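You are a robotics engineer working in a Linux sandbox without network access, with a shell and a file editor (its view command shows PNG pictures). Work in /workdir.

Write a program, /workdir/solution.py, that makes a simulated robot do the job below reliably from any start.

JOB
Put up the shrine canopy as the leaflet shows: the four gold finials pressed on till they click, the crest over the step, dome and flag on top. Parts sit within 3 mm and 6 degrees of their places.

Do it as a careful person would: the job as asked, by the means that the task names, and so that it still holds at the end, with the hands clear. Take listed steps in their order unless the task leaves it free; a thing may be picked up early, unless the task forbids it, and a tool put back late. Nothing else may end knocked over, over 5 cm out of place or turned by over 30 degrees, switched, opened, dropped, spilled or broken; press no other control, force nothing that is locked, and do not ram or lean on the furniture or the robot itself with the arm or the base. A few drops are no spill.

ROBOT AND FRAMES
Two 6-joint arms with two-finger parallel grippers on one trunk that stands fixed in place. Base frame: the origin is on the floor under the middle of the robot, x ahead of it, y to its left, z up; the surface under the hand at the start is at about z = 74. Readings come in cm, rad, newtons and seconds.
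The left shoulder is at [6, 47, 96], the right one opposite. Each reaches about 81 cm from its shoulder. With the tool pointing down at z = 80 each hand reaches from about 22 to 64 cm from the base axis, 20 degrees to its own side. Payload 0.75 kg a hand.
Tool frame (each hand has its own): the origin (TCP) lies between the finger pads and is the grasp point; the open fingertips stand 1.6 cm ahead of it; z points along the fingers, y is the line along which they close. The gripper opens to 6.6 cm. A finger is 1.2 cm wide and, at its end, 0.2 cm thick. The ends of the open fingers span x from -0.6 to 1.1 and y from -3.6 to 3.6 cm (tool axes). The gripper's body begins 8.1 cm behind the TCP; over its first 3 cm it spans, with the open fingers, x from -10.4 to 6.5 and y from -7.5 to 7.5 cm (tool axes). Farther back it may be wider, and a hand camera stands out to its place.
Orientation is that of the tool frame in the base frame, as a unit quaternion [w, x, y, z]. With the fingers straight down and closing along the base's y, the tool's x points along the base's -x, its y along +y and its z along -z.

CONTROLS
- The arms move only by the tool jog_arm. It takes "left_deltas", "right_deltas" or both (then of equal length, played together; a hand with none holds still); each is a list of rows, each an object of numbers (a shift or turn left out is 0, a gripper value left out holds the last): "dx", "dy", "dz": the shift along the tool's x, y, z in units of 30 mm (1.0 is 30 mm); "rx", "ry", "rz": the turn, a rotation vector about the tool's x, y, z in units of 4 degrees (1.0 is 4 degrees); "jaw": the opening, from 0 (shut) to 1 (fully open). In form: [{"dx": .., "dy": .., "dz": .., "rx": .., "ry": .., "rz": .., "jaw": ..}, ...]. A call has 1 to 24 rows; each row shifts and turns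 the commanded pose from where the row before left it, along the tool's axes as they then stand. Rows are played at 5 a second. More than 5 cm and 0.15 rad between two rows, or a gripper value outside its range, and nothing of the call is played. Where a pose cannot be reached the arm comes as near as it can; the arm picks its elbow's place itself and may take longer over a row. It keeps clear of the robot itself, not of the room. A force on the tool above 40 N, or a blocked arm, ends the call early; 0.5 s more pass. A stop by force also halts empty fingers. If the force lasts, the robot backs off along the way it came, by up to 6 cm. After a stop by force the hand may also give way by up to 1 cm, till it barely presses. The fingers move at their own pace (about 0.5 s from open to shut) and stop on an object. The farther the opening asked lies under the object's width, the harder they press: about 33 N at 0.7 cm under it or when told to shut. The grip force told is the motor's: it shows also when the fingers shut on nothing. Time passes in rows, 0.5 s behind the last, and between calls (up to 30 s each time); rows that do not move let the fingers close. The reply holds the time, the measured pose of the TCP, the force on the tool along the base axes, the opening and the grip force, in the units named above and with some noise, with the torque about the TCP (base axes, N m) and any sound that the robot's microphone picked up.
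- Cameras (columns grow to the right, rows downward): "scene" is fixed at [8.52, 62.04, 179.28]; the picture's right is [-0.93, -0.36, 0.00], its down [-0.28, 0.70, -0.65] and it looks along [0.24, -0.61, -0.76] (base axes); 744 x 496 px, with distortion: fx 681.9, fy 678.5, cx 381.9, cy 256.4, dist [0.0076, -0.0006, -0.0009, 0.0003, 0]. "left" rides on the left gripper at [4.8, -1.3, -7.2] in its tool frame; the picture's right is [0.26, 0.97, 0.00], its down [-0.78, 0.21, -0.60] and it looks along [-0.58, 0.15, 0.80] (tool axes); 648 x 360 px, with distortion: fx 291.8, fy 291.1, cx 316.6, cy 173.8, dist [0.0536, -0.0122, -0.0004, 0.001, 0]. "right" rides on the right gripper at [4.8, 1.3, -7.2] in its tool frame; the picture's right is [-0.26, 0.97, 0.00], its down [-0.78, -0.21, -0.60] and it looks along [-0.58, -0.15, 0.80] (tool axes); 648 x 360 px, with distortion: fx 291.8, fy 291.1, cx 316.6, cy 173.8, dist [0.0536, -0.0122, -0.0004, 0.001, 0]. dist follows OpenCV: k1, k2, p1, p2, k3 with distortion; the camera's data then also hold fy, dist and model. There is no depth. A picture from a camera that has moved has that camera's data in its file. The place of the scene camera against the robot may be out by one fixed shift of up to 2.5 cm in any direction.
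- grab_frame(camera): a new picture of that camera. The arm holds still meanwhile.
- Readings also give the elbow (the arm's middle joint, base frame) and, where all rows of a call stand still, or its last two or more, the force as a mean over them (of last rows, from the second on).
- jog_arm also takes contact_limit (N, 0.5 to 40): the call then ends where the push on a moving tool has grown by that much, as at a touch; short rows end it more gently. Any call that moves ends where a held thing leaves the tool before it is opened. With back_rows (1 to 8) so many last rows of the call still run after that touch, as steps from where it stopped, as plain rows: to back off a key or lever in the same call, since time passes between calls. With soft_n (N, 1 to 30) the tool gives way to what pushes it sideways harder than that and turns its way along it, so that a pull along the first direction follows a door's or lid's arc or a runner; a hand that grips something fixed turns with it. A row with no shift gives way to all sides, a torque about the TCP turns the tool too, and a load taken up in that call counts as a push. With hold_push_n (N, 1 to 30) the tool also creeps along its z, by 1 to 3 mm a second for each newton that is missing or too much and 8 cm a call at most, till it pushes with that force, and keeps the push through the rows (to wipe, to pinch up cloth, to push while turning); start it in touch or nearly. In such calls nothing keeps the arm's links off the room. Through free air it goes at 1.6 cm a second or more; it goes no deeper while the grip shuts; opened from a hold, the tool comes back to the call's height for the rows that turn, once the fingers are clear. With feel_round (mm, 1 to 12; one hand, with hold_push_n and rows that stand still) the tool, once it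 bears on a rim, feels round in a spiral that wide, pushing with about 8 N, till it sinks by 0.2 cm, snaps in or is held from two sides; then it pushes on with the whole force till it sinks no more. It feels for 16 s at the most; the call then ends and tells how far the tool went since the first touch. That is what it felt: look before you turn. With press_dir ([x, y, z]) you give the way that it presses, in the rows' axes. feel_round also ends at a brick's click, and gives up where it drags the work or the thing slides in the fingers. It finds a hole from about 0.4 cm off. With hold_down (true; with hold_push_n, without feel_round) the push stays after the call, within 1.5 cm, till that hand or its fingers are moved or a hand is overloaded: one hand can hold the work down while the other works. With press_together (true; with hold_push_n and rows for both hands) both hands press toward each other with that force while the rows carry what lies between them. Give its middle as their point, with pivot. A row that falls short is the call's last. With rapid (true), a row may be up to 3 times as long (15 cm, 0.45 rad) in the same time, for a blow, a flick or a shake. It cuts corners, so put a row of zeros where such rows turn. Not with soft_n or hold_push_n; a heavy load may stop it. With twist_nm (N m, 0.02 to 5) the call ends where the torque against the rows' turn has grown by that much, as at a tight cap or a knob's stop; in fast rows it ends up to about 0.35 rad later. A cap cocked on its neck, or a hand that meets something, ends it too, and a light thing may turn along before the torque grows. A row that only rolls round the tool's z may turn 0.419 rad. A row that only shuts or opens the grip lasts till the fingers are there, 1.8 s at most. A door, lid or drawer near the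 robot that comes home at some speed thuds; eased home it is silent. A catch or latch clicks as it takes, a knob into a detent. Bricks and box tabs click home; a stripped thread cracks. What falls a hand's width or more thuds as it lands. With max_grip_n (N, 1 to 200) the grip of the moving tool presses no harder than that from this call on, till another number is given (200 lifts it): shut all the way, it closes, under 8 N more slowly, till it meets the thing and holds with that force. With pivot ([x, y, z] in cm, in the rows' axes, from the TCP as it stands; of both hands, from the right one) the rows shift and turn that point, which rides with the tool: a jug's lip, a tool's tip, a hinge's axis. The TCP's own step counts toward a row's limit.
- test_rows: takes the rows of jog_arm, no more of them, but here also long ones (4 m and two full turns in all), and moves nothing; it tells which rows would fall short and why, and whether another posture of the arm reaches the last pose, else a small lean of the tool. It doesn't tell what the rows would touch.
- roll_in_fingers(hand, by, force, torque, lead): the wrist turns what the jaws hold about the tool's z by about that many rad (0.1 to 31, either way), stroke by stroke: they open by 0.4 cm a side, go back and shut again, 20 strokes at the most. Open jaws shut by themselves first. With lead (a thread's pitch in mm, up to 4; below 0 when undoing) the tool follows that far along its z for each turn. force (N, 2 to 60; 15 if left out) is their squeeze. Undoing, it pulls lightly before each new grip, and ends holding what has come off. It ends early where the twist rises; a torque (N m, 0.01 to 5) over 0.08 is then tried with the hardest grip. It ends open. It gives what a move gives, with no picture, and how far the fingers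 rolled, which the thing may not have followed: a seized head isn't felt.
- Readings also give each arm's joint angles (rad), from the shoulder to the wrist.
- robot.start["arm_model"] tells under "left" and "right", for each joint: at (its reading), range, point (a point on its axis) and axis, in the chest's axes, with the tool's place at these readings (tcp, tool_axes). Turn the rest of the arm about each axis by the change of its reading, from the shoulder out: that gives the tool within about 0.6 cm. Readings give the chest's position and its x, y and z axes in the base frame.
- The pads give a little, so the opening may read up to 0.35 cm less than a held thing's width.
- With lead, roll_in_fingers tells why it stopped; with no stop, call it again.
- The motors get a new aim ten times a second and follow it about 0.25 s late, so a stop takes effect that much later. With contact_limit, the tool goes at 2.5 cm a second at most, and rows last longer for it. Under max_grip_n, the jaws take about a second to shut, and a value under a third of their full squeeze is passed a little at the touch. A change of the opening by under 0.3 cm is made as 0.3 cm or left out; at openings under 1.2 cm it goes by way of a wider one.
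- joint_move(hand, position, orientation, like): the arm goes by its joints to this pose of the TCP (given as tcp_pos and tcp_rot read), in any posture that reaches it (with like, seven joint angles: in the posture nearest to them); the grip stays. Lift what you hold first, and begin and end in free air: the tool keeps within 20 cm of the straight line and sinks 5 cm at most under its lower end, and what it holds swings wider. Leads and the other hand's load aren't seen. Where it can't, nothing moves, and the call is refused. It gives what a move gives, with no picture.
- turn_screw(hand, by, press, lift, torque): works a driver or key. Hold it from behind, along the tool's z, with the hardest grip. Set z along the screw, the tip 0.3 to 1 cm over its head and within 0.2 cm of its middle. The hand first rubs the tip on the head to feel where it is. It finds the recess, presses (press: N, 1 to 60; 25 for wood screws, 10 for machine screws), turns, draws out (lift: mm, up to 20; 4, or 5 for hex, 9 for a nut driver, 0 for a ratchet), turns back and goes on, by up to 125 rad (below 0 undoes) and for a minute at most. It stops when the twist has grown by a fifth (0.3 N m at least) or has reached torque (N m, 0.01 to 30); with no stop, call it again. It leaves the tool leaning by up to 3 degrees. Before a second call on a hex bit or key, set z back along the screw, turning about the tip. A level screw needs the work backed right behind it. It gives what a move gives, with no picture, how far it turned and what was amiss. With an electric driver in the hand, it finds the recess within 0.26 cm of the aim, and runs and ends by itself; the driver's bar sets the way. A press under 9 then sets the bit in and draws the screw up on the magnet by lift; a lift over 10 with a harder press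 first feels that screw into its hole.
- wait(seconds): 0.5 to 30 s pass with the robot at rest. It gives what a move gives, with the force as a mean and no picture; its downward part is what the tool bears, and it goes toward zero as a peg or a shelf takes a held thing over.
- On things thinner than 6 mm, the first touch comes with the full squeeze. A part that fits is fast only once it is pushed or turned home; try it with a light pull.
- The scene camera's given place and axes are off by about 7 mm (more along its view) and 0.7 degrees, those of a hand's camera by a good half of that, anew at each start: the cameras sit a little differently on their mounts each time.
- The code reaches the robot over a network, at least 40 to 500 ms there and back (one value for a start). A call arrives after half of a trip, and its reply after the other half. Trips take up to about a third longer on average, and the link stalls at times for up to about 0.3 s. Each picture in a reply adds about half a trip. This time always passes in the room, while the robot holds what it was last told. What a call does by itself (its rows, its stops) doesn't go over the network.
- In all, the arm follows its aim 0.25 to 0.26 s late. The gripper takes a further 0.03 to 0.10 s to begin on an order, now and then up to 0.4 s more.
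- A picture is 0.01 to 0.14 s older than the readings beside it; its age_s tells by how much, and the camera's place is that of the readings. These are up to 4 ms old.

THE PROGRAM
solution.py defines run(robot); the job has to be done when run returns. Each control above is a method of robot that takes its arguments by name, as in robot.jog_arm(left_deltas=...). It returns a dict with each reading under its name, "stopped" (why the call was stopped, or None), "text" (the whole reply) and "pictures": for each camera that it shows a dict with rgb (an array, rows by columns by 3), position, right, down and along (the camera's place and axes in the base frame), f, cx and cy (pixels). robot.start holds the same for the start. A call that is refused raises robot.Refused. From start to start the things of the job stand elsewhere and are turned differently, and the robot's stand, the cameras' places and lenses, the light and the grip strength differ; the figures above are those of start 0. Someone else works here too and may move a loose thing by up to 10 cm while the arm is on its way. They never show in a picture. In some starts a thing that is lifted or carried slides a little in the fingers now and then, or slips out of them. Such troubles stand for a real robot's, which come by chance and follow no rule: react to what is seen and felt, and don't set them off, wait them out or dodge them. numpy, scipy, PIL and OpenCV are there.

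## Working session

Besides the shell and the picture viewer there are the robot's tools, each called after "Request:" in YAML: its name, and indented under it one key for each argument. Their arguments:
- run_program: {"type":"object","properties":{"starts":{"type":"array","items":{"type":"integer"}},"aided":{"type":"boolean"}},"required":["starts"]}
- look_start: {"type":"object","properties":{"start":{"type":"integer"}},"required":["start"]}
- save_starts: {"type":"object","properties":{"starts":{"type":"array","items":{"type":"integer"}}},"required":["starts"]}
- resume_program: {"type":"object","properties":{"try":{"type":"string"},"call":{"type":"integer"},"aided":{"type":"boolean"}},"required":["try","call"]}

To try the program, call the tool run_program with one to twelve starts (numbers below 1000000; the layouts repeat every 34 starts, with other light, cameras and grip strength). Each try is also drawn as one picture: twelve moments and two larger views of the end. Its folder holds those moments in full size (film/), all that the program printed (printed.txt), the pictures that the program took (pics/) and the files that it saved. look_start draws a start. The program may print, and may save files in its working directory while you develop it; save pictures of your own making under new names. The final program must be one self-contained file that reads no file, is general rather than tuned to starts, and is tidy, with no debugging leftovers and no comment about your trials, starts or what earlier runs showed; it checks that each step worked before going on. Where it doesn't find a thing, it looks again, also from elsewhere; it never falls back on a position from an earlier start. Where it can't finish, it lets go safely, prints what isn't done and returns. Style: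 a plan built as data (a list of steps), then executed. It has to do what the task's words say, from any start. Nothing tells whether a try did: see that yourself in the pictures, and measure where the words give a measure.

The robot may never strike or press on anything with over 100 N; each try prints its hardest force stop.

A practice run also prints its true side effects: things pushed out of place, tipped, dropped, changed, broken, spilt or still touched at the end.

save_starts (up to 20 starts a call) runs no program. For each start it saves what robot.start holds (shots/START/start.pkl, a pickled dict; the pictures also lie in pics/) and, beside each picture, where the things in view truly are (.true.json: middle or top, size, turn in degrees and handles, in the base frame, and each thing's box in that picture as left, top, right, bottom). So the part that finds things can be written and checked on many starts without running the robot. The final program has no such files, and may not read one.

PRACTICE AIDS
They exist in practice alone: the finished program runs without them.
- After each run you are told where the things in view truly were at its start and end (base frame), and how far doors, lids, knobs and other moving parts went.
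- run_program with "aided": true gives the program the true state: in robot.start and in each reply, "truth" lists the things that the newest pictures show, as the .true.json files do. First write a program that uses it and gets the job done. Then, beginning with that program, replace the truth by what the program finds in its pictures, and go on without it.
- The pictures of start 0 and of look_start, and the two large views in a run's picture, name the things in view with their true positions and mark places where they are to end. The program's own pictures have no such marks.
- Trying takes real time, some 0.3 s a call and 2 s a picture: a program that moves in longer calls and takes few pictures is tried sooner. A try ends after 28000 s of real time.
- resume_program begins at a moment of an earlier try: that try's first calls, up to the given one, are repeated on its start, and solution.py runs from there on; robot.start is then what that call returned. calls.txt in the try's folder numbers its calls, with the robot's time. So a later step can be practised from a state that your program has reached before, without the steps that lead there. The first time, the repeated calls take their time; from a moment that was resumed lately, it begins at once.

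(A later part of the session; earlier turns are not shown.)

View /workdir/runs/058_start276/film.png

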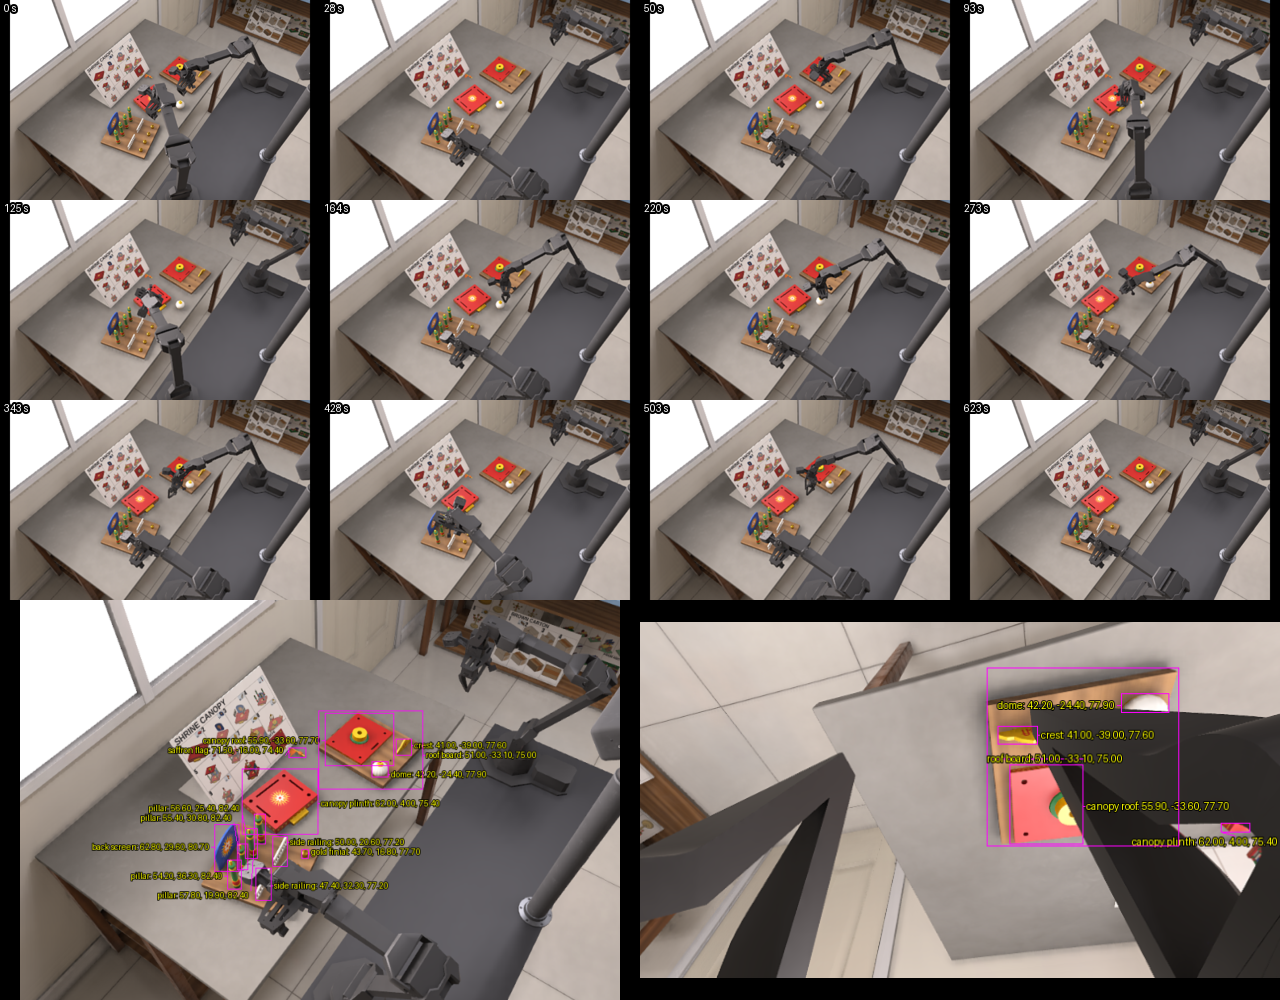

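```bash
cd /workdir; cat src/80_handling.py | sed -n '/def reach_for/,/def pick/p;/def draw/,$p'; sed -n '/^def access/,/^def strain/p;/^def strain/,/^$/p' src/*.py; grep -n "PULL\|TUG\|DRAW" src/*.py
```

```text
    def reach_for(self, hand, part, grasp, width):
        """Bring the open fingers round a part, guided by their own camera."""
        world, planned = self.world, self.world.pose(part) @ grasp
        joints, cost = solve(hand, planned)
        joints, apart = solve(hand, planned @ shift(0, 0, -BACK_OFF), joints)
        if np.isinf(cost + apart):
            raise NoWay(f"the {part.name} is out of reach")
        self.jaws(hand, opening(width))
        self.travel(hand, joints)
        if part.parent not in HANDS:
            world.loosen(part, SEEN_FROM_AFAR)
        for stages in ((BACK_OFF, 2.0), (0,)):
            self.look(hand)
            if norm((world.pose(part) @ grasp - planned)[:3, 3]) > 1.5:
                raise Trouble(f"the {part.name} has moved")
            if stages[0]:
                self.insist(part)
            for back in stages:
                if not self.close_in(hand, world.pose(part) @ grasp, back):
                    raise Astray(part)

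    def close_in(self, hand, goal, back):
        """Take the tool to a pose, or so far back from it; tell whether nothing held it off."""
        goal = goal @ shift(0, 0, -back)
        for move in range(3):
            miss = (inv(self.world.tool(hand)) @ goal)[:3, 3]
            off = norm(miss * (1, 1, 0 if back else 1))
            if move and (abs(miss[2]) > 1.2 or self.push_on(hand) > 11):
                self.relax(hand)
                return norm(miss) < 0.7
            if off < (0.3 if back == BACK_OFF else 0.13) and abs(miss[2]) < 0.8:
                break
            if move:
                self.nudge(hand, goal[:3, 3] - self.world.tool(hand)[:3, 3])
            else:
                self.glide(hand, goal)
        return True

    def grip(self, hand, part, grasp, width):
        """Shut the fingers; they centre the part and turn it to lie flat between them."""
        world = self.world
        self.jaws(hand, 0)
        self.width[hand] = world.gap[hand]
        if not max(0.05, width - 0.55) < world.gap[hand] < width + 0.35:
            self.jaws(hand, opening(width))
            raise Astray(part)
        off = to_twist(inv(world.tool(hand)) @ world.pose(part) @ grasp)
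        return from_twist(off * (1, 0, 1, 0, 1, 0)) @ inv(grasp)

    def lay_hold(self, hand, part, grasp, width, play=0):
        """Reach for a part and grip it. A hand whose last tries failed aims a little to one side, then the other."""
        aside = (0, 0.2, -0.2)[len(self.failed[hand]) % 3]
        self.failed[hand].append(self.world.pose(part) @ grasp)
        self.reach_for(hand, part, grasp @ shift(0, aside, 0), width + play)
        return self.grip(hand, part, grasp, width)

    def forget_failures(self):
        self.failed = {hand: [] for hand in HANDS}

    def pick(self, hand, part, lean, index):
    def draw(self, board, goal, handles):
        """Draw a board over the table towards a pose, holding it by itself or by a part on it."""
        world = self.world
        handle, hand, index, end = self.handle_for(board, goal, handles)
        grasp, width = grasps_of(handle.name).tools[index], grasps_of(handle.name).widths[index]
        self.park(OTHER[hand])
        way = np.array([between(board.pose, end, share) for share in (0, 0.5, 1)])
        tools = way @ inv(board.pose) @ world.pose(handle) @ grasp
        self.watch(OTHER[hand], board, None, work=[tools, tools @ shift(0, 0, -BACK_OFF - 3)])
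        self.lay_hold(hand, handle, grasp, width)
        hold, height = inv(board.pose) @ world.tool(hand), world.tool(hand)[2, 3]
        try:
            for _ in range(int(apart_by(board.pose, end) / 2.5) + 2):
                left = apart_by(board.pose, end)
                if left < 0.8:
                    break
                pose = between(board.pose, end, min(1 + 0.4 / left, 3.5 / left))
                tool = pose @ hold
                tool[2, 3] = height + 0.1
                self.glide(hand, tool, step=0.6)
                board.pose = pose
                world.loosen(board, spread(0.4, 0.05, 0.5, 3))
                self.look(hand, OTHER[hand])
                self.insist(board)
                if world.gap[hand] < self.width[hand] - 0.5:
                    raise Trouble(f"the {board.name} slipped from the fingers")
            self.forget_failures()
            self.relax(hand)
            self.jaws(hand, opening(width))
        finally:
            level = shift(*board.pose[:2, 3], TABLE) @ turn(2, heading(board.pose[:, 0]))
            world.put(board, level, None, ON_TABLE)
        self.back_off(hand)
        self.look(hand, OTHER[hand])


def strain(hand, tools):
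    """The risk that tool poses turn out to be beyond the arm's reach or a joint's range."""
    reach, spare = inverse(hand, tools)[1], spare_turn(solve(hand, tools)[0])
    return 2.5 * np.maximum(0, 2.5 - reach) + 40 * np.maximum(0, 0.17 - spare)

def access(hand, name, pose, tools, widths, obstacles):
    """How awkward it is to take a part from a pose, or to leave it there, with each grasp."""
    at = pose @ tools
    joints, cost = solve(hand, at)
    back = solve(hand, at @ shift(0, 0, -BACK_OFF), joints)
    up = solve(hand, shift(0, 0, DEPTH[name] + LIFT) @ at, joints)
    for posture, apart in (back, up):
        cost += np.where((apart < 1.1) & (posture[:, 4] * joints[:, 4] > 0.03), 0, np.inf)
    cost += 1.2 * lean_of(at @ DOWN) ** 2
    for width in np.unique(widths):
        mine = np.nonzero((widths == width) & np.isfinite(cost))[0]
        room = Room(hand, obstacles, (width, opening(width)))
        for postures, ample in ((joints, 1.0), (back[0], 1.5), (up[0], 1.2), ((joints + back[0]) / 2, 1.2)):
            if len(mine):
                lack = np.maximum(0, ample - room.at(postures[mine], 1.5))
                cost[mine] += np.where(lack < 1.12, 1.2 * lack ** 2 + 25 * np.maximum(0, lack - 0.9), np.inf)
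                mine = mine[lack < 1.12]
    return cost


def leanings(part):
    """How a part may be leant as it is taken, and what that costs: a plate has play in its slot."""
    leans = (0, 4.5, -4.5) if part.name in ("screen", "railing") and part.parent is not None else (0,)
    return [(shift(0, 0, -0.7) @ turn(0, lean * DEG) @ shift(0, 0, 0.7), abs(lean) / 3) for lean in leans]


def clash(name, tool, width, least=0.5):
    """For each grasp, how much it is in the way of another hand that holds the part."""
    grasps, half = grasps_of(name), opening(width) / 2
    angle = np.arccos(np.clip(grasps.tools[:, :3, 2] @ tool[:3, 2], -1, 1))
    cost = np.where(angle > 50 * DEG, 0.5 * np.maximum(0, 2.2 - angle) ** 2, np.inf)
    hand = [(FINGERS[0], shift(0, half, 0)), (FINGERS[1], shift(0, -half, 0)), (PALM, np.eye(4)),
            (FINGERS[0], shift(0, width / 2, 0)), (FINGERS[1], shift(0, -width / 2, 0))]
    scene = Scene([(shape, tool @ pose) for shape, pose in hand])
    for other in np.unique(grasps.widths):
        mine = np.nonzero((grasps.widths == other) & np.isfinite(cost))[0]
        if len(mine):
            balls = hand_balls((other, opening(other)))
            balls[:, 3] += np.clip(-0.1 * balls[:, 2], 0, 0.8)
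            free = scene.room(carried(balls, grasps.tools[mine]))
            cost[mine] += np.where(free > least, np.maximum(0, 2.2 - free) ** 2, np.inf)
    return cost


@cache
def clash_of(name, index):
    grasps = grasps_of(name)
    return grasps.best_of_kind(clash(name, grasps.tools[index], grasps.widths[index], 0.8))


def with_hand_over(name, values):
    """What it costs to seat a part from each grasp if it may pass to the other hand once more."""
    grasps, better = grasps_of(name), dict(values)
    for hand in HANDS:
        theirs = values[OTHER[hand]]
        firsts = np.unique(grasps.kinds, return_index=True)[1]
        for index in firsts[theirs[firsts] < 2 * HAND_OVER + theirs.min()]:
            better[hand] = np.minimum(better[hand], theirs[index] + HAND_OVER + clash_of(name, index))
    return better


# ---------------------------------------------------------------- handling the parts

GRIPPED = np.array([0.15, 0.08, 0.15, 1.2 * DEG, 2.5 * DEG, 1.2 * DEG])
SLIPPED = np.array([0.1, 0.015, 0.1, 0.3 * DEG, 1.5 * DEG, 0.3 * DEG])
BUMPED = spread(0.06, 0.002, 0.01, 0.3)
SHAKEN = spread(0.1, 0.02, 1, 0.5)
KNOCKED = spread(0.06, 0.04, 3, 0.6)
SEEN_FROM_AFAR = spread(0.07, 0.02, 1.2, 1.0)
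EMPTY = 0.15
# A finial is too small for two hands; it passes from one to the other by way of these spots on the roof.
RELAY = shift([-6.2, 6.2], 0, ROOF_TOP)


@dataclass
class Place:
    """A seat on a base, and the turns of a part under which it fits there."""
    base: Thing
    seat: np.ndarray
    turns: np.ndarray

    def needed(self, world, part):
        """How far a hand has to bring a part; the flag drops the last bit."""
        return world.pose(self.base) @ self.seat @ shift(0, 0, 0.35 * (part.name == "flag"))


class Handler(Scout):
    """Takes parts, passes them from hand to hand, and draws boards over the table."""

    def __init__(self, robot):
        super().__init__(robot)
        self.width, self.setbacks = dict.fromkeys(HANDS, 0.0), Counter()
        self.forget_failures()

    def taking_costs(self, hand, part, pose, more=()):
        """What each grasp costs with a part at a pose; those like one that just failed cost more."""
        grasps = grasps_of(part.name)
        costs = access(hand, part.name, pose, grasps.tools, grasps.widths, self.obstacles([part]) + list(more))
        costs += strain(hand, pose @ grasps.tools)
        for tool in self.failed[hand]:
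            costs += 4 * np.exp(-norm((pose @ grasps.tools - tool) * (1, 1, 1, 0.1), axis=(1, 2)) ** 2)
        return costs

    def placing_costs(self, hand, part, poses):
        """What it costs, for each grasp, to leave a part in the best of some poses."""
        grasps = grasps_of(part.name)
        return grasps.costs + grasps.best_of_kind(np.min([self.taking_costs(hand, part, pose) for pose in poses], 0))

    def routes(self, part, place):
        """For each hand and grasp, what it costs to get from there to a place, with two hand-overs at most."""
        poses = [place.needed(self.world, part)]
        direct = {hand: self.placing_costs(hand, part, poses) + self.setbacks[hand] for hand in HANDS}
        if part.name == "finial":
            poses = self.world.pose(place.base) @ RELAY
            return {hand: np.minimum(direct[hand], self.placing_costs(hand, part, poses) + HAND_OVER - 1)
                    for hand in HANDS}
        return with_hand_over(part.name, with_hand_over(part.name, direct))

    def choose(self, parts, routes):
        """The least cost of taking one of some parts on a route, and the hand, part, leaning and grasp for it."""
        takes = []
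        for part, hand in product(parts, HANDS):
            for lean, extra in leanings(part):
                costs = extra + self.taking_costs(hand, part, self.world.pose(part) @ lean) + routes[hand]
                takes.append((costs.min(), hand, part, lean, costs.argmin()))
        return min(takes, key=lambda take: take[0])

    def route_cost(self, part, pose, routes, way):
        """The least cost of taking a part from a pose once the shrine stands at the end of the plinth's way."""
        shrine = [(SHRINE, end) for end in way[-1:]]
        return min((self.taking_costs(hand, part, pose, shrine) + routes[hand]).min() for hand in HANDS)

    def reach_for(self, hand, part, grasp, width):
        """Bring the open fingers round a part, guided by their own camera."""
        world, planned = self.world, self.world.pose(part) @ grasp
        joints, cost = solve(hand, planned)
        joints, apart = solve(hand, planned @ shift(0, 0, -BACK_OFF), joints)
        if np.isinf(cost + apart):
            raise NoWay(f"the {part.name} is out of reach")
        self.jaws(hand, opening(width))
        self.travel(hand, joints)
        if part.parent not in HANDS:
            world.loosen(part, SEEN_FROM_AFAR)
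        for stages in ((BACK_OFF, 2.0), (0,)):
            self.look(hand)
            if norm((world.pose(part) @ grasp - planned)[:3, 3]) > 1.5:
                raise Trouble(f"the {part.name} has moved")
            if stages[0]:
                self.insist(part)
            for back in stages:
                if not self.close_in(hand, world.pose(part) @ grasp, back):
                    raise Astray(part)

    def close_in(self, hand, goal, back):
        """Take the tool to a pose, or so far back from it; tell whether nothing held it off."""
        goal = goal @ shift(0, 0, -back)
        for move in range(3):
            miss = (inv(self.world.tool(hand)) @ goal)[:3, 3]
            off = norm(miss * (1, 1, 0 if back else 1))
            if move and (abs(miss[2]) > 1.2 or self.push_on(hand) > 11):
                self.relax(hand)
                return norm(miss) < 0.7
            if off < (0.3 if back == BACK_OFF else 0.13) and abs(miss[2]) < 0.8:
                break
            if move:
                self.nudge(hand, goal[:3, 3] - self.world.tool(hand)[:3, 3])
            else:
                self.glide(hand, goal)
        return True

    def grip(self, hand, part, grasp, width):
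        """Shut the fingers; they centre the part and turn it to lie flat between them."""
        world = self.world
        self.jaws(hand, 0)
        self.width[hand] = world.gap[hand]
        if not max(0.05, width - 0.55) < world.gap[hand] < width + 0.35:
            self.jaws(hand, opening(width))
            raise Astray(part)
        off = to_twist(inv(world.tool(hand)) @ world.pose(part) @ grasp)
        return from_twist(off * (1, 0, 1, 0, 1, 0)) @ inv(grasp)

    def lay_hold(self, hand, part, grasp, width, play=0):
        """Reach for a part and grip it. A hand whose last tries failed aims a little to one side, then the other."""
        aside = (0, 0.2, -0.2)[len(self.failed[hand]) % 3]
        self.failed[hand].append(self.world.pose(part) @ grasp)
        self.reach_for(hand, part, grasp @ shift(0, aside, 0), width + play)
        return self.grip(hand, part, grasp, width)

    def forget_failures(self):
        self.failed = {hand: [] for hand in HANDS}

    def pick(self, hand, part, lean, index):
        world, grasps = self.world, grasps_of(part.name)
        grasp, width, base = grasps.tools[index], grasps.widths[index], part.parent
        self.park(OTHER[hand])
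        held = self.lay_hold(hand, part, lean @ grasp, width, 2 * norm((lean @ grasp - grasp)[:3, 3]))
        world.put(part, held @ lean, hand, GRIPPED)
        self.lift(hand)
        self.forget_failures()
        if base is not None:
            world.loosen(base.root, 2 * BUMPED)
        self.look(hand)

    def pull_nearer(self, part):
        """Pinch a loose part askew, where no proper grasp reaches it, and pull it towards the shoulder."""
        world, grasps, takes = self.world, grasps_of(part.name), []
        tools = part.pose @ grasps.tools
        tips, widths = shift(apply(tools, [(0, 0, 1.2)])[:, 0]), grasps.widths + 0.7
< truncated lines 311-811 >
... part in parts if part.parent not in HANDS and self.sits(part, place)), None)
            if part is None:
                self.bring([part for part in parts if part.seat is None and not part.fast], place)
            else:
                self.note_seated(part, place)

    def best_hand(self, part, tools, gaps, extra=0):
        """The hand, and which of some tool poses, to work on a part with the finger tips."""
        obstacles = self.obstacles([part])
        costs = {hand: access(hand, part.name, np.eye(4), tools, gaps, obstacles) + strain(hand, tools)
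                 + extra + self.setbacks[hand] for hand in HANDS}
        hand = min(HANDS, key=lambda hand: costs[hand].min())
        if np.isinf(costs[hand].min()):
            raise NoWay(f"no hand can get at the {part.name}")
        self.setbacks[hand] += 2
        self.park(OTHER[hand])
        return hand, costs[hand].argmin()

    def set_upright(self, screen, place):
        """Centre the top of the screen between the finger tips, without squeezing it."""
        tools = place.needed(self.world, screen) @ ASTRIDE
        hand, index = self.best_hand(screen, tools, np.full(len(tools), SWAY))
        self.reach_for(hand, place.base, place.seat @ ASTRIDE[index], SWAY)
        self.jaws(hand, 0.8 + 1.4 * abs(ASTRIDE[index, 1, 2]))
        self.jaws(hand, opening(SWAY))
        self.world.put(screen, place.seat, place.base, SEATED)
        self.back_off(hand)

    def check_screen(self, base, seat):
        """Before the roof goes on, see whether a pillar has tipped the screen in its slot, and put that right."""
        world, screen, roof = self.world, self.world.named("screen"), self.world.named("roof")
        place = Place(world.named(base), seat, SYMMETRY["screen"])
        if roof.parent is not None or roof.pose[2, 3] > TABLE + PILLAR_TOP:
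            return
        with suppress(NoWay):
            for tries_left in (3, 2, 1, 0):
                world.put(screen, screen.pose, screen.parent, KNOCKED)
                self.find(screen)
                if not tries_left or not self.sits(screen, place) or abs(self.offset(screen, place)[3]) < 2.2 * DEG:
                    break
                self.set_upright(screen, place)
        self.setbacks.clear()
        self.fit("screen", base, seat)

    def press_shoulder(self, part):
        """Press on a finial's shoulder with the finger tips."""
        tools = self.world.pose(part) @ ON_SHOULDER
        hand, index = self.best_hand(part, tools, np.full(len(tools), KNOB), 15 * lean_of(tools @ DOWN) ** 2)
        tool = ON_SHOULDER[index]
        self.reach_for(hand, part, shift(0, 0, 0.3) @ tool, KNOB)
        self.jaws(hand, KNOB)
        part.fast = self.press(hand, self.world.pose(part) @ tool, PUSHES)
        self.jaws(hand, opening(KNOB))
        self.back_off(hand)

    def seen_down(self, part, place, allowed):
        """Measure a finial's height afresh; tell whether it is no more than so much above its seat."""
        self.world.put(part, place.seat, place.base, spread(0.05, CLICK, 2, 1))
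        part.fast = False
        self.see_seated(part, place)
        return self.offset(part, place)[2] < allowed

    def press_home(self, seat):
        """Press a finial that gave no snap again, until it gives one or is seen to be down."""
        part = next(thing for thing in self.world.things if thing.seat is seat)
        place = Place(part.parent, seat, SYMMETRY[part.name])
        for allowed in (0.06, 0.1, 0.14, 0.18):
            if not part.fast:
                self.press_shoulder(part)
                self.world.put(part, seat, place.base, SEATED)
                part.fast = part.fast or self.seen_down(part, place, allowed)
        if not part.fast:
            raise Trouble("the finial does not snap home")
        part.seat = seat
        self.setbacks.clear()

    def check_finials(self):
        """Press again a finial that is seen to stand high and, after a pop, each in turn until the snap is back."""
        if self.snaps >= len(CORNERS) and self.world.named("dome").seat is not None:
            return
        for part in [thing for thing in self.world.things if thing.name == "finial"]:
            place = Place(part.parent, part.seat, SYMMETRY["finial"])
            part.fast = self.snaps >= len(CORNERS) and self.seen_down(part, place, CLICK / 2)
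            self.press_home(place.seat)
        self.snaps = len(CORNERS)

    def point_flag(self, seat):
        """Turn the flag in its hole, by its collar, until the pennant points the right way."""
        world, flag, grasps = self.world, self.world.named("flag"), grasps_of("flag")
        place, by_collar = Place(flag.parent, seat, SYMMETRY["flag"]), grasps.widths == COLLAR
        for _ in range(10):
            twist = self.offset(flag, place)[5]
            if abs(twist) < ASKEW:
                return
            tools, step = grasps.tools[by_collar], turn(2, np.clip(-twist, -0.5, 0.5))
            hand, index = self.best_hand(flag, world.pose(flag) @ tools, grasps.widths[by_collar],
                                         grasps.costs[by_collar])
            self.lay_hold(hand, flag, tools[index], COLLAR)
            hold = inv(world.pose(flag)) @ world.tool(hand)
            self.glide(hand, world.pose(flag) @ step @ hold, 0.4, inv(hold)[:3, 3])
            self.let_go(hand)
            world.put(flag, flag.pose @ step, place.base, spread(0.05, 0.05, 2, 4))
            self.back_off(hand)
            self.forget_failures()
            self.setbacks.clear()
            self.see_seated(flag, place)
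        raise Trouble("the flag does not turn")

    def plinth_way(self):
        """Poses of the plinth from where it is to where both arms reach it well, clear of the trays."""
        world, plinth = self.world, self.world.named("plinth")
        trays = Scene(world.placed(world.named(name) for name in BOARDS[:2]))
        goals = shift(max(33.0, world.trays_x() - 11), np.arange(-45, 20), TABLE) @ turn(2, -90 * DEG)
        ways = np.array([[between(plinth.pose, goal, share) for share in np.linspace(0, 1, 8)] for goal in goals])
        room = trays.room(carried(shape_balls(plinth.shape), ways))
        tight = np.maximum(0, np.minimum(0.5, room[:, 0]) - room.min(1)) + np.maximum(0, 1.5 - room[:, -1])
        return ways[(np.abs(goals[:, 1, 3]) + 20 * tight).argmin()]

    def clear_way(self, name, height):
        """Move the dome or the flag if it is in the plinth's way or, after that, would end up behind the shrine."""
        world, thing = self.world, self.world.named(name)
        if self.begun():
            return
        way = self.plinth_way()
        routes = self.routes(thing, Place(None, way[-1] @ shift(0, 0, height), SYMMETRY[name]))
        if thing.parent not in HANDS:
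            swept = Scene([(SHAPES["plinth"], pose) for pose in way])
            if (self.route_cost(thing, world.pose(thing), routes, way) < 14 if self.drawn
                    else thing.parent or swept.room(carried(shape_balls(thing.shape), thing.pose)) > 2.5):
                return
        if name == "dome" and thing.parent is None and self.stow_dome(thing):
            return
        if thing.parent not in HANDS:
            self.take([thing], dict.fromkeys(HANDS, grasps_of(name).costs))
        self.lay_aside(thing.parent, routes)

    def stow_dome(self, dome):
        """Put the dome into its hole in the roof's tray, if that is free and within reach; tell whether it was."""
        world, roof = self.world, self.world.named("roof")
        hole = Place(world.named("roof tray"), shift(*DOME_HOLE, TRAY_TOP), SYMMETRY["dome"])
        self.find(roof)
        room = Scene(world.placed([roof])).room(carried(shape_balls(dome.shape), hole.needed(world, dome)))
        if room < 0.3 or self.choose([dome], self.routes(dome, hole))[0] >= 14:
            return False
        self.bring([dome], hole)
        return True

    def draw_plinth(self):
        plinth = self.world.named("plinth")
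        goal = self.plinth_way()[-1]
        for _ in range(5):
            if apart_by(plinth.pose, goal) < (4.5 if self.drawn else 1.8):
                self.drawn = True
                return
            self.free_hands()
            self.draw(plinth, goal, [t for t in self.world.family(plinth) if t.name in ("plinth", "railing", "screen")])
        raise Trouble("the plinth does not come nearer")

    def draw_tray(self, goal):
        tray = self.world.named("parts tray")
        self.free_hands()
        self.draw(tray, goal, [thing for thing in self.world.family(tray) if thing.name == "railing"])

    def reach_screen(self, base, seat):
        """Draw the parts tray towards the left arm until that can take the screen."""
        world, tray, screen = self.world, self.world.named("parts tray"), self.world.named("screen")
        place = Place(world.named(base), seat, SYMMETRY["screen"])
        while screen.parent is tray and self.choose([screen], self.routes(screen, place))[0] > 12:
            self.tray_home = tray.pose if self.tray_home is None else self.tray_home
            if apart_by(tray.pose, self.tray_home) > 11:
                return
            self.draw_tray(shift(*3.4 * unit(SHOULDER["left"][:2] - world.pose(screen)[:2, 3]), 0) @ tray.pose)

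    def return_tray(self):
        tray = self.world.named("parts tray")
        for _ in range(4):
            if self.tray_home is None or norm((tray.pose - self.tray_home)[:2, 3]) < 3.8:
                self.tray_home = None
                return
            self.draw_tray(between(self.tray_home, tray.pose, 2.5 / apart_by(tray.pose, self.tray_home)))
        raise Trouble("the tray does not go back")

    def inspect(self):
        """Look the top of the shrine over from both sides."""
        world, flag = self.world, self.world.named("flag")
        places = {part: Place(part.parent, part.seat, SYMMETRY[part.name]) for part in (world.named("crest"), flag)}
        for hand in HANDS:
            self.park(OTHER[hand])
            self.watch(hand, flag, hand, stay=np.inf)
            self.look(hand)
            if self.relocate(flag):
                raise Astray(flag)
            self.insist(*map(world.named, ("plinth", "roof", "crest", "dome", "flag")))
        for part, place in places.items():
            if not self.sits(part, place):
                part.seat = None
                raise Trouble(f"the {part.name} has shifted")
        if abs(self.offset(flag, places[flag])[5]) > ASKEW:
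            raise Trouble("the flag has turned")
        if self.snaps < len(CORNERS):
            raise Trouble("a finial has sprung")

    def stand_back(self):
        """Take the hands well clear, to where the cameras see under the roof, and tell of what looks amiss there."""
        world, plinth = self.world, self.world.named("plinth")
        middle = plinth.pose[:3, 3] + (0, 0, 12)
        for hand in HANDS:
            self.park(hand)
        for hand, side in zip(HANDS, (-1, 1)):
            corner = unit(plinth.pose[:3, :3] @ (side, -0.6, 0.3))
            postures, costs = self.viewpoints(hand, middle, (32, 39), corner)
            self.go_to_best(hand, postures, costs - 12 * unit(forward(hand, postures)[:, :3, 3] - middle) @ corner)
        self.look(*HANDS)
        for part in world.things:  # The screen stands too deep in the roof's shade to be judged now.
            if part.name in ("railing", "pillar") and self.shows(part) is False:
                print(f"A {part.name} looks out of place.")

    def give_up(self):
        """Let go of all that is held, on the table if there is no better place, and take the hands clear."""
        for attempt, hand in product(range(4), HANDS):
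            with suppress(Trouble):
                self.clear_hands()
                if self.held(hand) and attempt:
                    self.set_down(hand, None, [])
                elif self.held(hand):
                    self.lay_aside(hand)
                self.park(hand)


def on_plinth(x, y, yaw=0):
    return "plinth", shift(x, y, PLINTH_TOP) @ turn(2, yaw * DEG)


def finial_steps(corner, x, y):
    seat = shift(x, y, ROOF_TOP)
    return [(f"{corner} finial", Builder.fit, ("finial", "roof", seat)),
            (f"press the {corner} finial home", Builder.press_home, (seat,))]


ROOF_SEAT = PLINTH_TOP + PILLAR_TOP
BACK, FLAG_SEAT = on_plinth(0, 5.9), shift(0, 0, DOME_TOP)
CLEAR_WAY = [
    ("get the flag out of the way", Builder.clear_way, ("flag", ROOF_SEAT + HUB_TOP + DOME_TOP)),
    ("get the dome out of the way", Builder.clear_way, ("dome", ROOF_SEAT + HUB_TOP)),
]
PLAN = [
    ("find the parts", Builder.survey, ()),
    *CLEAR_WAY,
    ("draw the plinth within reach", Builder.draw_plinth, ()),
    *CLEAR_WAY,
    ("bring the screen within reach", Builder.reach_screen, BACK),
    ("back screen", Builder.fit, ("screen", *BACK)),
    ("put the tray back", Builder.return_tray, ()),
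    ("right railing", Builder.fit, ("railing", *on_plinth(7.4, 0, 90))),
    ("left railing", Builder.fit, ("railing", *on_plinth(-7.4, 0, 90))),
    ("back right pillar", Builder.fit, ("pillar", *on_plinth(7.4, 5.9))),
    ("back left pillar", Builder.fit, ("pillar", *on_plinth(-7.4, 5.9))),
    ("front right pillar", Builder.fit, ("pillar", *on_plinth(7.4, -5.9))),
    ("front left pillar", Builder.fit, ("pillar", *on_plinth(-7.4, -5.9))),
    ("see that the screen is still upright", Builder.check_screen, BACK),
    ("roof", Builder.fit, ("roof", "plinth", shift(0, 0, ROOF_SEAT))),
    *finial_steps("back right", 7.4, 5.9),
    *finial_steps("front right", 7.4, -5.9),
    *finial_steps("back left", -7.4, 5.9),
    *finial_steps("front left", -7.4, -5.9),
    ("crest", Builder.fit, ("crest", "roof", shift(0, -6.8, ROOF_TOP))),
    ("see that the finials are still down", Builder.check_finials, ()),
    ("dome", Builder.fit, ("dome", "roof", shift(0, 0, HUB_TOP))),
    ("flag", Builder.fit, ("flag", "dome", FLAG_SEAT)),
    ("point the flag", Builder.point_flag, (FLAG_SEAT,)),
    ("look the shrine over", Builder.inspect, ()),
    ("stand back", Builder.stand_back, ()),
]
ATTEMPTS = 8


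def run(robot):
    """Go through the plan. After a trouble, sort things out and go through it again, which skips what is done."""
    builder, failures, trouble, at = Builder(robot), Counter(), None, 0
    while failures[at] < ATTEMPTS:
        try:
            if trouble:
                builder.recover(trouble)
            for at, (_, action, arguments) in enumerate(PLAN):
                action(builder, *arguments)
            print("The shrine canopy is up.")
            return
        except (Trouble, ValueError) as new:  # A fit or a search with nothing to go by raises a ValueError.
            print(f"{PLAN[at][0]}: {new}")
            failures[at] += 1
            trouble = new
    builder.give_up()
    print("Not done:", ", ".join(title for title, _, _ in PLAN[at:]))
```

```bash
cd /workdir && awk '$2>=285 && $2<=360' runs/058_start276/calls.txt | tr '\n' ';' | cut -c1-1200; echo; ls runs/058_start276/pics | grep png | sort -n | tr '\n' ' ' | cut -c1-1100; echo; sed -n '/def handle_for/,/def draw(/p' src/80_handling.py; grep -n '"plinth"' -A7 src/70_grasps.py | head -50; sed -n '/^def solve/,/^def /p' src/10_maths.py | head -40
```

```text
139 288.8 s joint_move;140 290.0 s wait;141 290.2 s grab_frame;142 293.9 s joint_move;143 295.1 s wait;144 297.5 s joint_move;145 299.1 s joint_move;146 300.4 s wait;147 300.6 s grab_frame;148 305.8 s jog_arm;149 307.0 s wait;150 307.2 s grab_frame;151 314.9 s jog_arm;152 316.6 s joint_move;153 317.8 s wait;154 319.5 s joint_move;155 320.7 s wait;156 320.9 s grab_frame;157 324.2 s joint_move;158 325.4 s wait;159 325.7 s grab_frame;160 328.7 s joint_move;161 329.9 s wait;162 331.8 s joint_move;163 333.1 s wait;164 333.3 s grab_frame;165 336.1 s joint_move;166 337.3 s wait;167 337.5 s grab_frame;168 339.6 s joint_move;169 340.8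 s wait;170 341.0 s grab_frame;171 343.0 s joint_move;172 344.2 s wait;173 344.4 s grab_frame;174 350.7 s joint_move;175 351.9 s wait;176 352.1 s grab_frame;177 354.4 s joint_move;178 355.7 s wait;179 355.9 s grab_frame;

000_left.png 000_right.png 000_scene.png 010_left.png 014_left.png 020_right.png 024_right.png 028_right.png 032_right.png 036_right.png 039_right.png 043_right.png 046_right.png 052_left.png 057_left.png 061_left.png 064_left.png 069_left.png 073_left.png 080_right.png 084_right.png 090_right.png 094_right.png 098_right.png 101_right.png 106_right.png 110_right.png 116_right.png 119_right.png 123_right.png 124_left.png 127_right.png 128_left.png 132_right.png 133_left.png 135_right.png 136_left.png 141_right.png 142_left.png 153_right.png 161_right.png 164_right.png 168_right.png 174_left.png 178_left.png 184_left.png 188_left.png 193_right.png 196_right.png 199_right.png 203_right.png 206_right.png 209_right.png 214_right.png 218_right.png 225_left.png 228_left.png 232_left.png 235_left.png 239_left.png 243_left.png 251_right.png 254_right.png 258_right.png 262_right.png 267_left.png 271_left.png 279_right.png 282_right.png 285_right.png 289_right.png 292_right.png 295_right.png 299_right.png 303_right.png 309_left.png 312_left.png 317_left.png 320_left.png 323_left.png 326_left.pn

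    def handle_for(self, board, goal, handles):
        """The handle, hand and grasp to draw a board with, and how far towards a pose they take it."""
        world = self.world
        for share in (1, 0.6, 0.3):
            end, takes = between(board.pose, goal, share), []
            for handle, hand in product(handles, HANDS):
                grasps, there = grasps_of(handle.name), end @ inv(board.pose) @ world.pose(handle)
                costs = self.taking_costs(hand, handle, world.pose(handle)) + access(
                    hand, handle.name, there, grasps.tools, grasps.widths, self.obstacles(world.family(board)))
                takes.append((costs.min(), handle, hand, costs.argmin(), end))
            cost, *best = min(takes, key=lambda take: take[0])
            if cost < 9 + 4 * max(map(len, self.failed.values())):
                return best
        raise NoWay(f"the {board.name} cannot be drawn")

    def draw(self, board, goal, handles):
8:    "plinth": [((x, y, PLINTH_TOP - 0.35), 1.35, WALL, sides, range(0, 41, 10), 0)
9-               for x, y, sides in ((0, 7.12, FACES), (-8.62, 0, (90, 270)), (8.62, 0, (90, 270)))],
10-    "screen": [((0, 0, 8.3), 0, 0.6, FACES, range(0, 46, 15), 0)]
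11-    + [family for side, sign in ((0, -1), (180, 1)) for family in (
12-        ((sign * 3.4, 0, 7.6), 0, 0.6, (side,), range(15, 91, 15), 0.3),
13-        ((sign * 4.9, 0, 7.6), 0.5, 0.6, (side,), range(45, 91, 15), 1.2),
14-        ((sign * 3.8, 0, 4.0), 0, 0.6, (side,), range(45, 121, 15), 0.6))],
15-    "railing": [((0, 0, 2.6), 0.3, 0.6, FACES, range(0, 61, 15), 0)]
--
37:DEPTH = {"plinth": 0, "screen": 1.4, "railing": 1.4, "pillar": 1.4, "roof": 2.0,
38-         "finial": 1.0, "crest": 1.0, "dome": 1.2, "flag": 1.4}
39-BACK_OFF, LIFT, HAND_OVER = 5.0, 3.0, 5.0
40-
41-
42-def opening(width):
43-    return min(FULL_GAP, width + {WALL: 0.5, COLLAR: 0.8}.get(width, 1.5))
44-
```

```bash
cd /workdir && python3 tmp/pm.py 058_start276 132 190 && sed -n 1,8p src/70_grasps.py; sed -n '/^class Grasps/,/^def opening/p;/^def grasps_of/,/^def /p' src/70_grasps.py | head -60; grep -n "^def solve" -A22 src/*.py | cut -d- -f3- ; grep -n "def plinth_shape" -A14 src/20_shapes.py; grep -n "^BACKDROP" src/*.py
```

```text
14 ['132_right', '133_left', '135_right', '136_left', '141_right', '142_left', '153_right', '161_right', '164_right', '168_right', '174_left', '178_left', '184_left', '188_left']
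# ---------------------------------------------------------------- grasps

ROUND, FACES = range(0, 360, 15), (0, 180)
# Two widths leave little room for the fingers: the wall between a slot and the plinth's edge, and the flag's collar.
WALL, COLLAR = 1.76, 1.3
# Point between the pads, its lead over the TCP, width, sides, leans from the part's axis, cost.
GRASP_FAMILIES = {
    "plinth": [((x, y, PLINTH_TOP - 0.35), 1.35, WALL, sides, range(0, 41, 10), 0)
class Grasps:
    """Poses of the tool in a part's frame; those of one kind differ by a symmetry of the part."""
    tools: np.ndarray
    widths: np.ndarray
    costs: np.ndarray
    kinds: np.ndarray

    def best_of_kind(self, costs):
        best = np.full(self.kinds.max() + 1, np.inf)
        np.minimum.at(best, self.kinds, costs)
        return best[self.kinds]


@cache
def grasps_of(name):
def grasps_of(name):
    found, kinds, part = [], {}, Scene([(SHAPES[name], np.eye(4))], hulls=True)
    found, kinds, part = [], {}, Scene([(SHAPES[name], np.eye(4))], hulls=True)
    for point, lead, width, sides, leans, cost in GRASP_FAMILIES[name]:
    for point, lead, width, sides, leans, cost in GRASP_FAMILIES[name]:
        for side, lean, roll in product(sides, leans, FACES):
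        for side, lean, roll in product(sides, leans, FACES):
            if lean == 0 and roll:
            if lean == 0 and roll:
                continue
                continue
            tool = leant(point, side, lean, roll, lead)
            tool = leant(point, side, lean, roll, lead)
            balls = carried(hand_balls(opening(width)), tool @ shift(0, 0, [0, -1.5, -3]))
            balls = carried(hand_balls(opening(width)), tool @ shift(0, 0, [0, -1.5, -3]))
            if width == WALL or part.room(balls).min() > 0.1:
            if width == WALL or part.room(balls).min() > 0.1:
                kind = (point[0] * (-1 if side else 1), point[2], lean, roll) if len(SYMMETRY[name]) > 1 else len(found)
                kind = (point[0] * (-1 if side else 1), point[2], lean, roll) if len(SYMMETRY[name]) > 1 else len(found)
                found.append((tool, width, cost, kinds.setdefault(kind, len(kinds))))
                found.append((tool, width, cost, kinds.setdefault(kind, len(kinds))))
    return Grasps(*map(np.array, zip(*found)))
    return Grasps(*map(np.array, zip(*found)))




# The finger tips on a finial's shoulder, either side of its knob.
# The finger tips on a finial's shoulder, either side of its knob.
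KNOB = 1.5
KNOB = 1.5
ON_SHOULDER = np.array([leant((0, 0, 2.05), *angles, 1.6) for angles in product(ROUND, (0, 8, 16, 24, 32), FACES)])
ON_SHOULDER = np.array([leant((0, 0, 2.05), *angles, 1.6) for angles in product(ROUND, (0, 8, 16, 24, 32), FACES)])
# The finger tips either side of the screen's top, which can be so far from side to side.
# The finger tips either side of the screen's top, which can be so far from side to side.
SWAY = 2.6
SWAY = 2.6
ASTRIDE = np.array([shift(0, -0.1, 10.3) @ turn(0, tilt * DEG) @ leant((0, 0, 0), 0, lean, roll, 0.9)
ASTRIDE = np.array([shift(0, -0.1, 10.3) @ turn(0, tilt * DEG) @ leant((0, 0, 0), 0, lean, roll, 0.9)
                    for tilt, lean, roll in product((0, 10, 20, 30), range(45, -46, -15), FACES)])
                    for tilt, lean, roll in product((0, 10, 20, 30), range(45, -46, -15), FACES)])




src/50_room.py:45:def solve(hand, tools, near=None):
    """Joint angles for tool poses, and how awkward they are or how far from a posture (infinite if out of reach)."""
    options, costs = [], []
    for flip in (False, True):
        joints, reach = inverse(hand, tools, flip)
        spare = spare_turn(joints)
        if near is None:
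            within = (reach > 0.9) & (spare > 0.07)
            roll, nod, spin = np.moveaxis(joints[..., 3:], -1, 0)
            cost = (0.25 * roll ** 2 + 6 * np.maximum(0, 0.5 - np.abs(nod)) + 0.05 * spin ** 2
                    + 0.05 * np.maximum(0, 7 - reach) ** 2 + 5 * np.maximum(0, 0.25 - spare))
        else:
            within, cost = (reach > 0.2) & (spare > 0), np.abs(joints - near).sum(-1)
        options.append(joints)
        costs.append(np.where(within, cost, np.inf))
    return np.where((costs[0] <= costs[1])[..., None], *options), np.minimum(*costs)


def strain(hand, tools):
    """The risk that tool poses turn out to be beyond the arm's reach or a joint's range."""
    reach, spare = inverse(hand, tools)[1], spare_turn(solve(hand, tools)[0])
    return 2.5 * np.maximum(0, 2.5 - reach) + 40 * np.maximum(0, 0.17 - spare)

src/20_shapes.py:173:BACKDROP = Shape(moved(box(0, 10, -90, 90, 0, 34, ANY, "blank"), turn(1, 28 * DEG)))
```

View /workdir/tmp/m1.png

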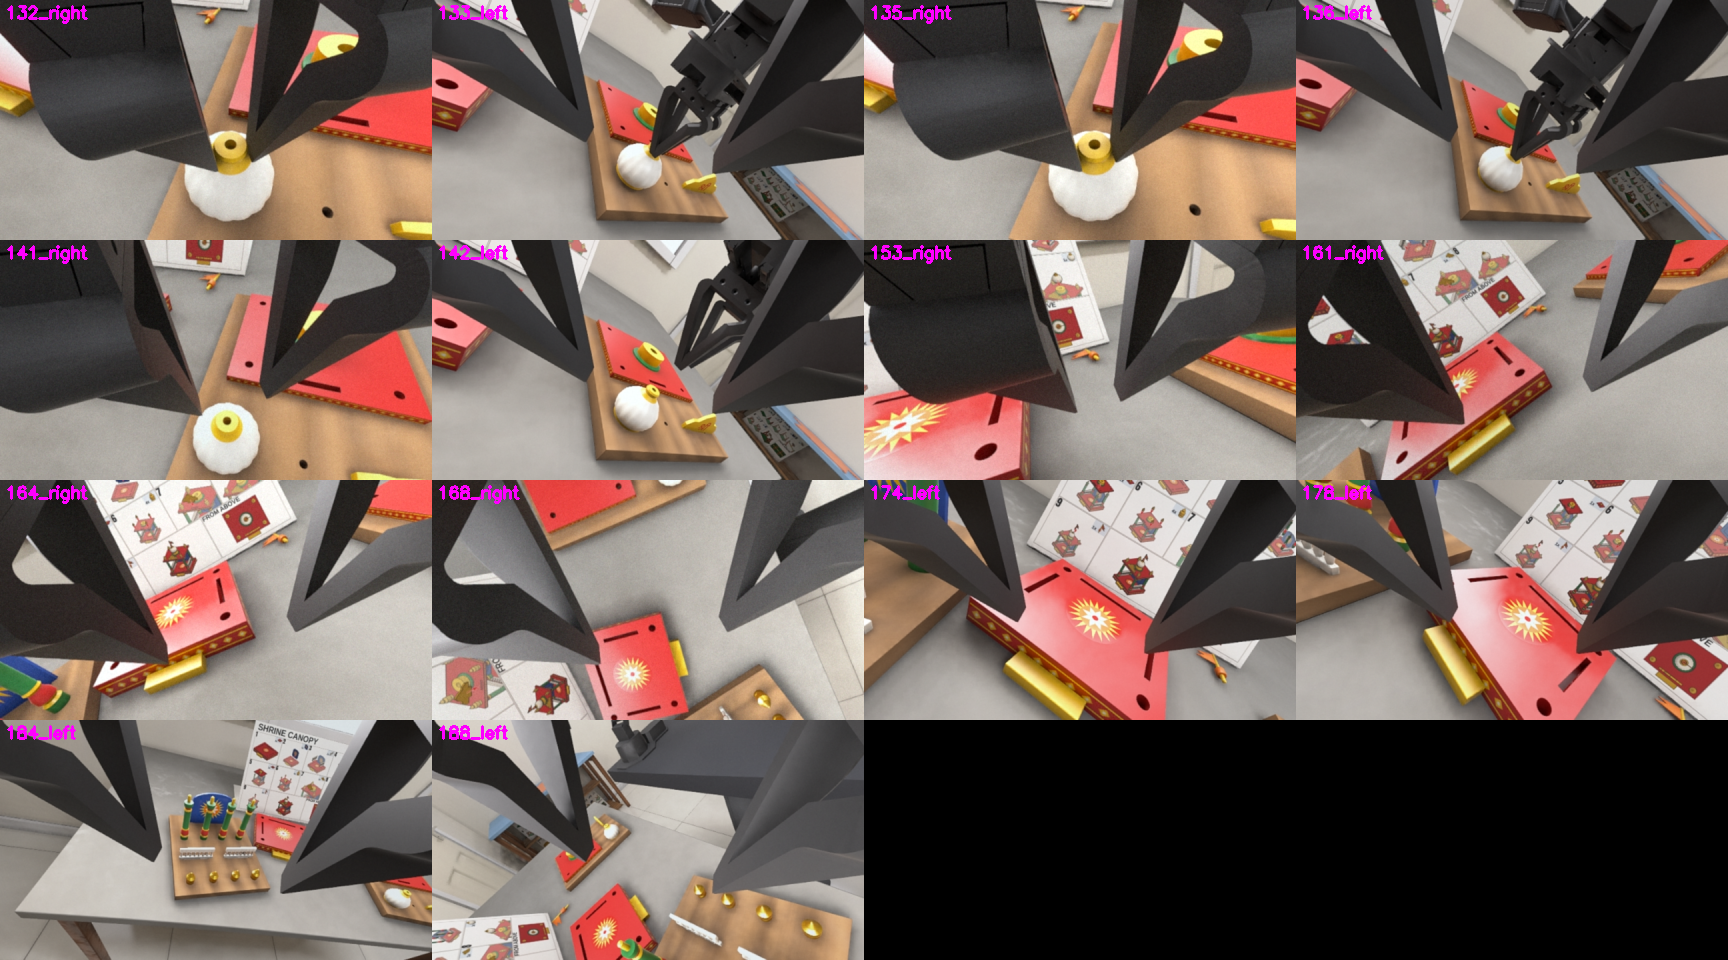

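```bash
cd /workdir && cat src/*.py dev/spy.py > dev/lib.py; grep -n "def leant" -A8 src/*.py | cut -c1-150; grep -n "plinth" -A9 src/20_shapes.py | sed -n 1,22p | cut -c1-170; sed -n '/def pull_nearer/,/def lift/p' src/80_handling.py | head -30; grep -n "^HAND_LENGTH\|^UPPER_ARM\|^FOREARM\|^SHOULDER\|^STRETCHED" src/*.py; grep -n "^FINGERS\|^def finger" -A7 src/20_shapes.py | head -30 | cut -c1-150
```

```text
src/70_grasps.py:46:def leant(point, side, lean, roll, lead):
src/70_grasps.py-47-    """The tool's pose with a point so far ahead of its TCP, leant from the upright to a side and rolled (degrees)."""
src/70_grasps.py-48-    return shift(point) @ turn(2, side * DEG) @ turn(1, -lean * DEG) @ DOWN @ turn(2, roll * DEG) @ shift(0, 0, -lead)
src/70_grasps.py-49-
src/70_grasps.py-50-
src/70_grasps.py-51-@dataclass
src/70_grasps.py-52-class Grasps:
src/70_grasps.py-53-    """Poses of the tool in a part's frame; those of one kind differ by a symmetry of the part."""
src/70_grasps.py-54-    tools: np.ndarray
120:    "plinth": box(-9.5, 9.5, -8, 8, 0, PLINTH_TOP - 0.01, ANY)
121-    + box(-9.5, 9.5, -8, 8, PLINTH_TOP - 0.01, PLINTH_TOP, RED)
122-    + box(-3.5, 3.5, -9.8, -8, 0, 1.4, YELLOW)
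123-    + [p for x, y in CORNERS for p in spot(x, y, PLINTH_TOP, 0.64)]
124-    + slot(0, 5.9, PLINTH_TOP, 10.08, 0.68)
125-    + slot(-7.4, 0, PLINTH_TOP, 0.68, 6.48) + slot(7.4, 0, PLINTH_TOP, 0.68, 6.48)
126-    + [Piece(ring(3.2, PLINTH_TOP), ring(3.2, PLINTH_TOP + 0.004), ANY, "blank")],
127-    "roof": box(-9.5, 9.5, -8, 8, 0, ROOF_TOP - 0.01, ANY)
128-    + box(-9.5, 9.5, -8, 8, ROOF_TOP - 0.01, ROOF_TOP, RED)
129-    + lathe((3.4, ROOF_TOP), (3.4, 1.13, GREEN), (2.6, 1.52, GREEN), (2.6, HUB_TOP, YELLOW))
--
167:    "plinth": [], "dome": [], "flag": [],
168-}
169:BOARDS = ("parts tray", "roof tray", "plinth")
170-SCREEN_SLOT, ROOF_SPOT = (shift(*KIT[tray][0][1:], TRAY_TOP) for tray in BOARDS[:2])
171-
172-# Room to keep clear of: the leaning leaflet, the finished shrine, and the table before it is known.
173-BACKDROP = Shape(moved(box(0, 10, -90, 90, 0, 34, ANY, "blank"), turn(1, 28 * DEG)))
174-SHRINE = Shape(box(-9.5, 9.5, -9.8, 8, 0, 20, ANY, "blank"))
175-UNKNOWN = Shape(box(20, 80, -80, 60, TABLE, TABLE + 17, ANY, "blank"))
176-
177-# The gripper in the tool frame; the finger is the one at +y, with the jaws shut.
    def pull_nearer(self, part):
        """Pinch a loose part askew, where no proper grasp reaches it, and pull it towards the shoulder."""
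        world, grasps, takes = self.world, grasps_of(part.name), []
        tools = part.pose @ grasps.tools
        tips, widths = shift(apply(tools, [(0, 0, 1.2)])[:, 0]), grasps.widths + 0.7
        for hand, swivel in product(HANDS, (-45, -30, -15, 15, 30, 45)):
            askew = tips @ turn(2, swivel * DEG) @ inv(tips) @ tools
            costs = abs(swivel) / 10 + access(hand, part.name, np.eye(4), askew, widths, self.obstacles([]))
            takes.append((costs.min(), hand, askew[costs.argmin()], widths[costs.argmin()]))
        cost, hand, tool, width = min(takes, key=lambda take: take[0])
        if np.isinf(cost):
            raise NoWay(f"no hand can reach the {part.name}")
        self.park(OTHER[hand])
        self.reach_for(hand, part, inv(part.pose) @ tool, width)
        self.jaws(hand, 0)
        step = shift(*5 * unit((SHOULDER[hand] - tool[:3, 3])[:2]), 0)
        self.glide(hand, shift(0, 0, 0.4) @ step @ world.tool(hand))
        self.jaws(hand, opening(width))
        world.put(part, step @ part.pose, None, spread(1.0, 0.2, 5, 20))
        self.back_off(hand)
        self.find(part)

    def let_go(self, hand):
        self.jaws(hand, opening(self.width[hand] + 0.1))

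    def lift(self, hand):
src/10_maths.py:72:SHOULDER = {"left": np.array([6.0, 47.0, 96.0]), "right": np.array([6.0, -47.0, 96.0])}
src/10_maths.py:75:UPPER_ARM, FOREARM, HAND_LENGTH = np.array([5.955, 0.0, 30.0]), 30.0, 19.974
src/50_room.py:21:STRETCHED = 0.8
180:FINGERS = [Shape(FINGER), Shape(moved(FINGER, np.diag([1.0, -1.0, 1.0, 1.0])))]
181-PALM = Shape([p for sides in ((-3.3, 1.8, -7.5, 7.5, -10, -7.5), (-10.4, -3.3, -2.3, 2.3, -14, -9.3),
182-                              (-3.8, 3.4, -3.2, 3.2, -23, -10), (1.8, 6.5, -2.6, 2.6, -9.3, -6.8))
183-              for p in box(*sides, ROBOT, "blank")])
184-ARM = Shape(box(-2.6, 2.6, -2.6, 2.6, -FOREARM, 0, ROBOT, "blank"))
185-
186-
187-def arm_shapes(frames, gap):
```

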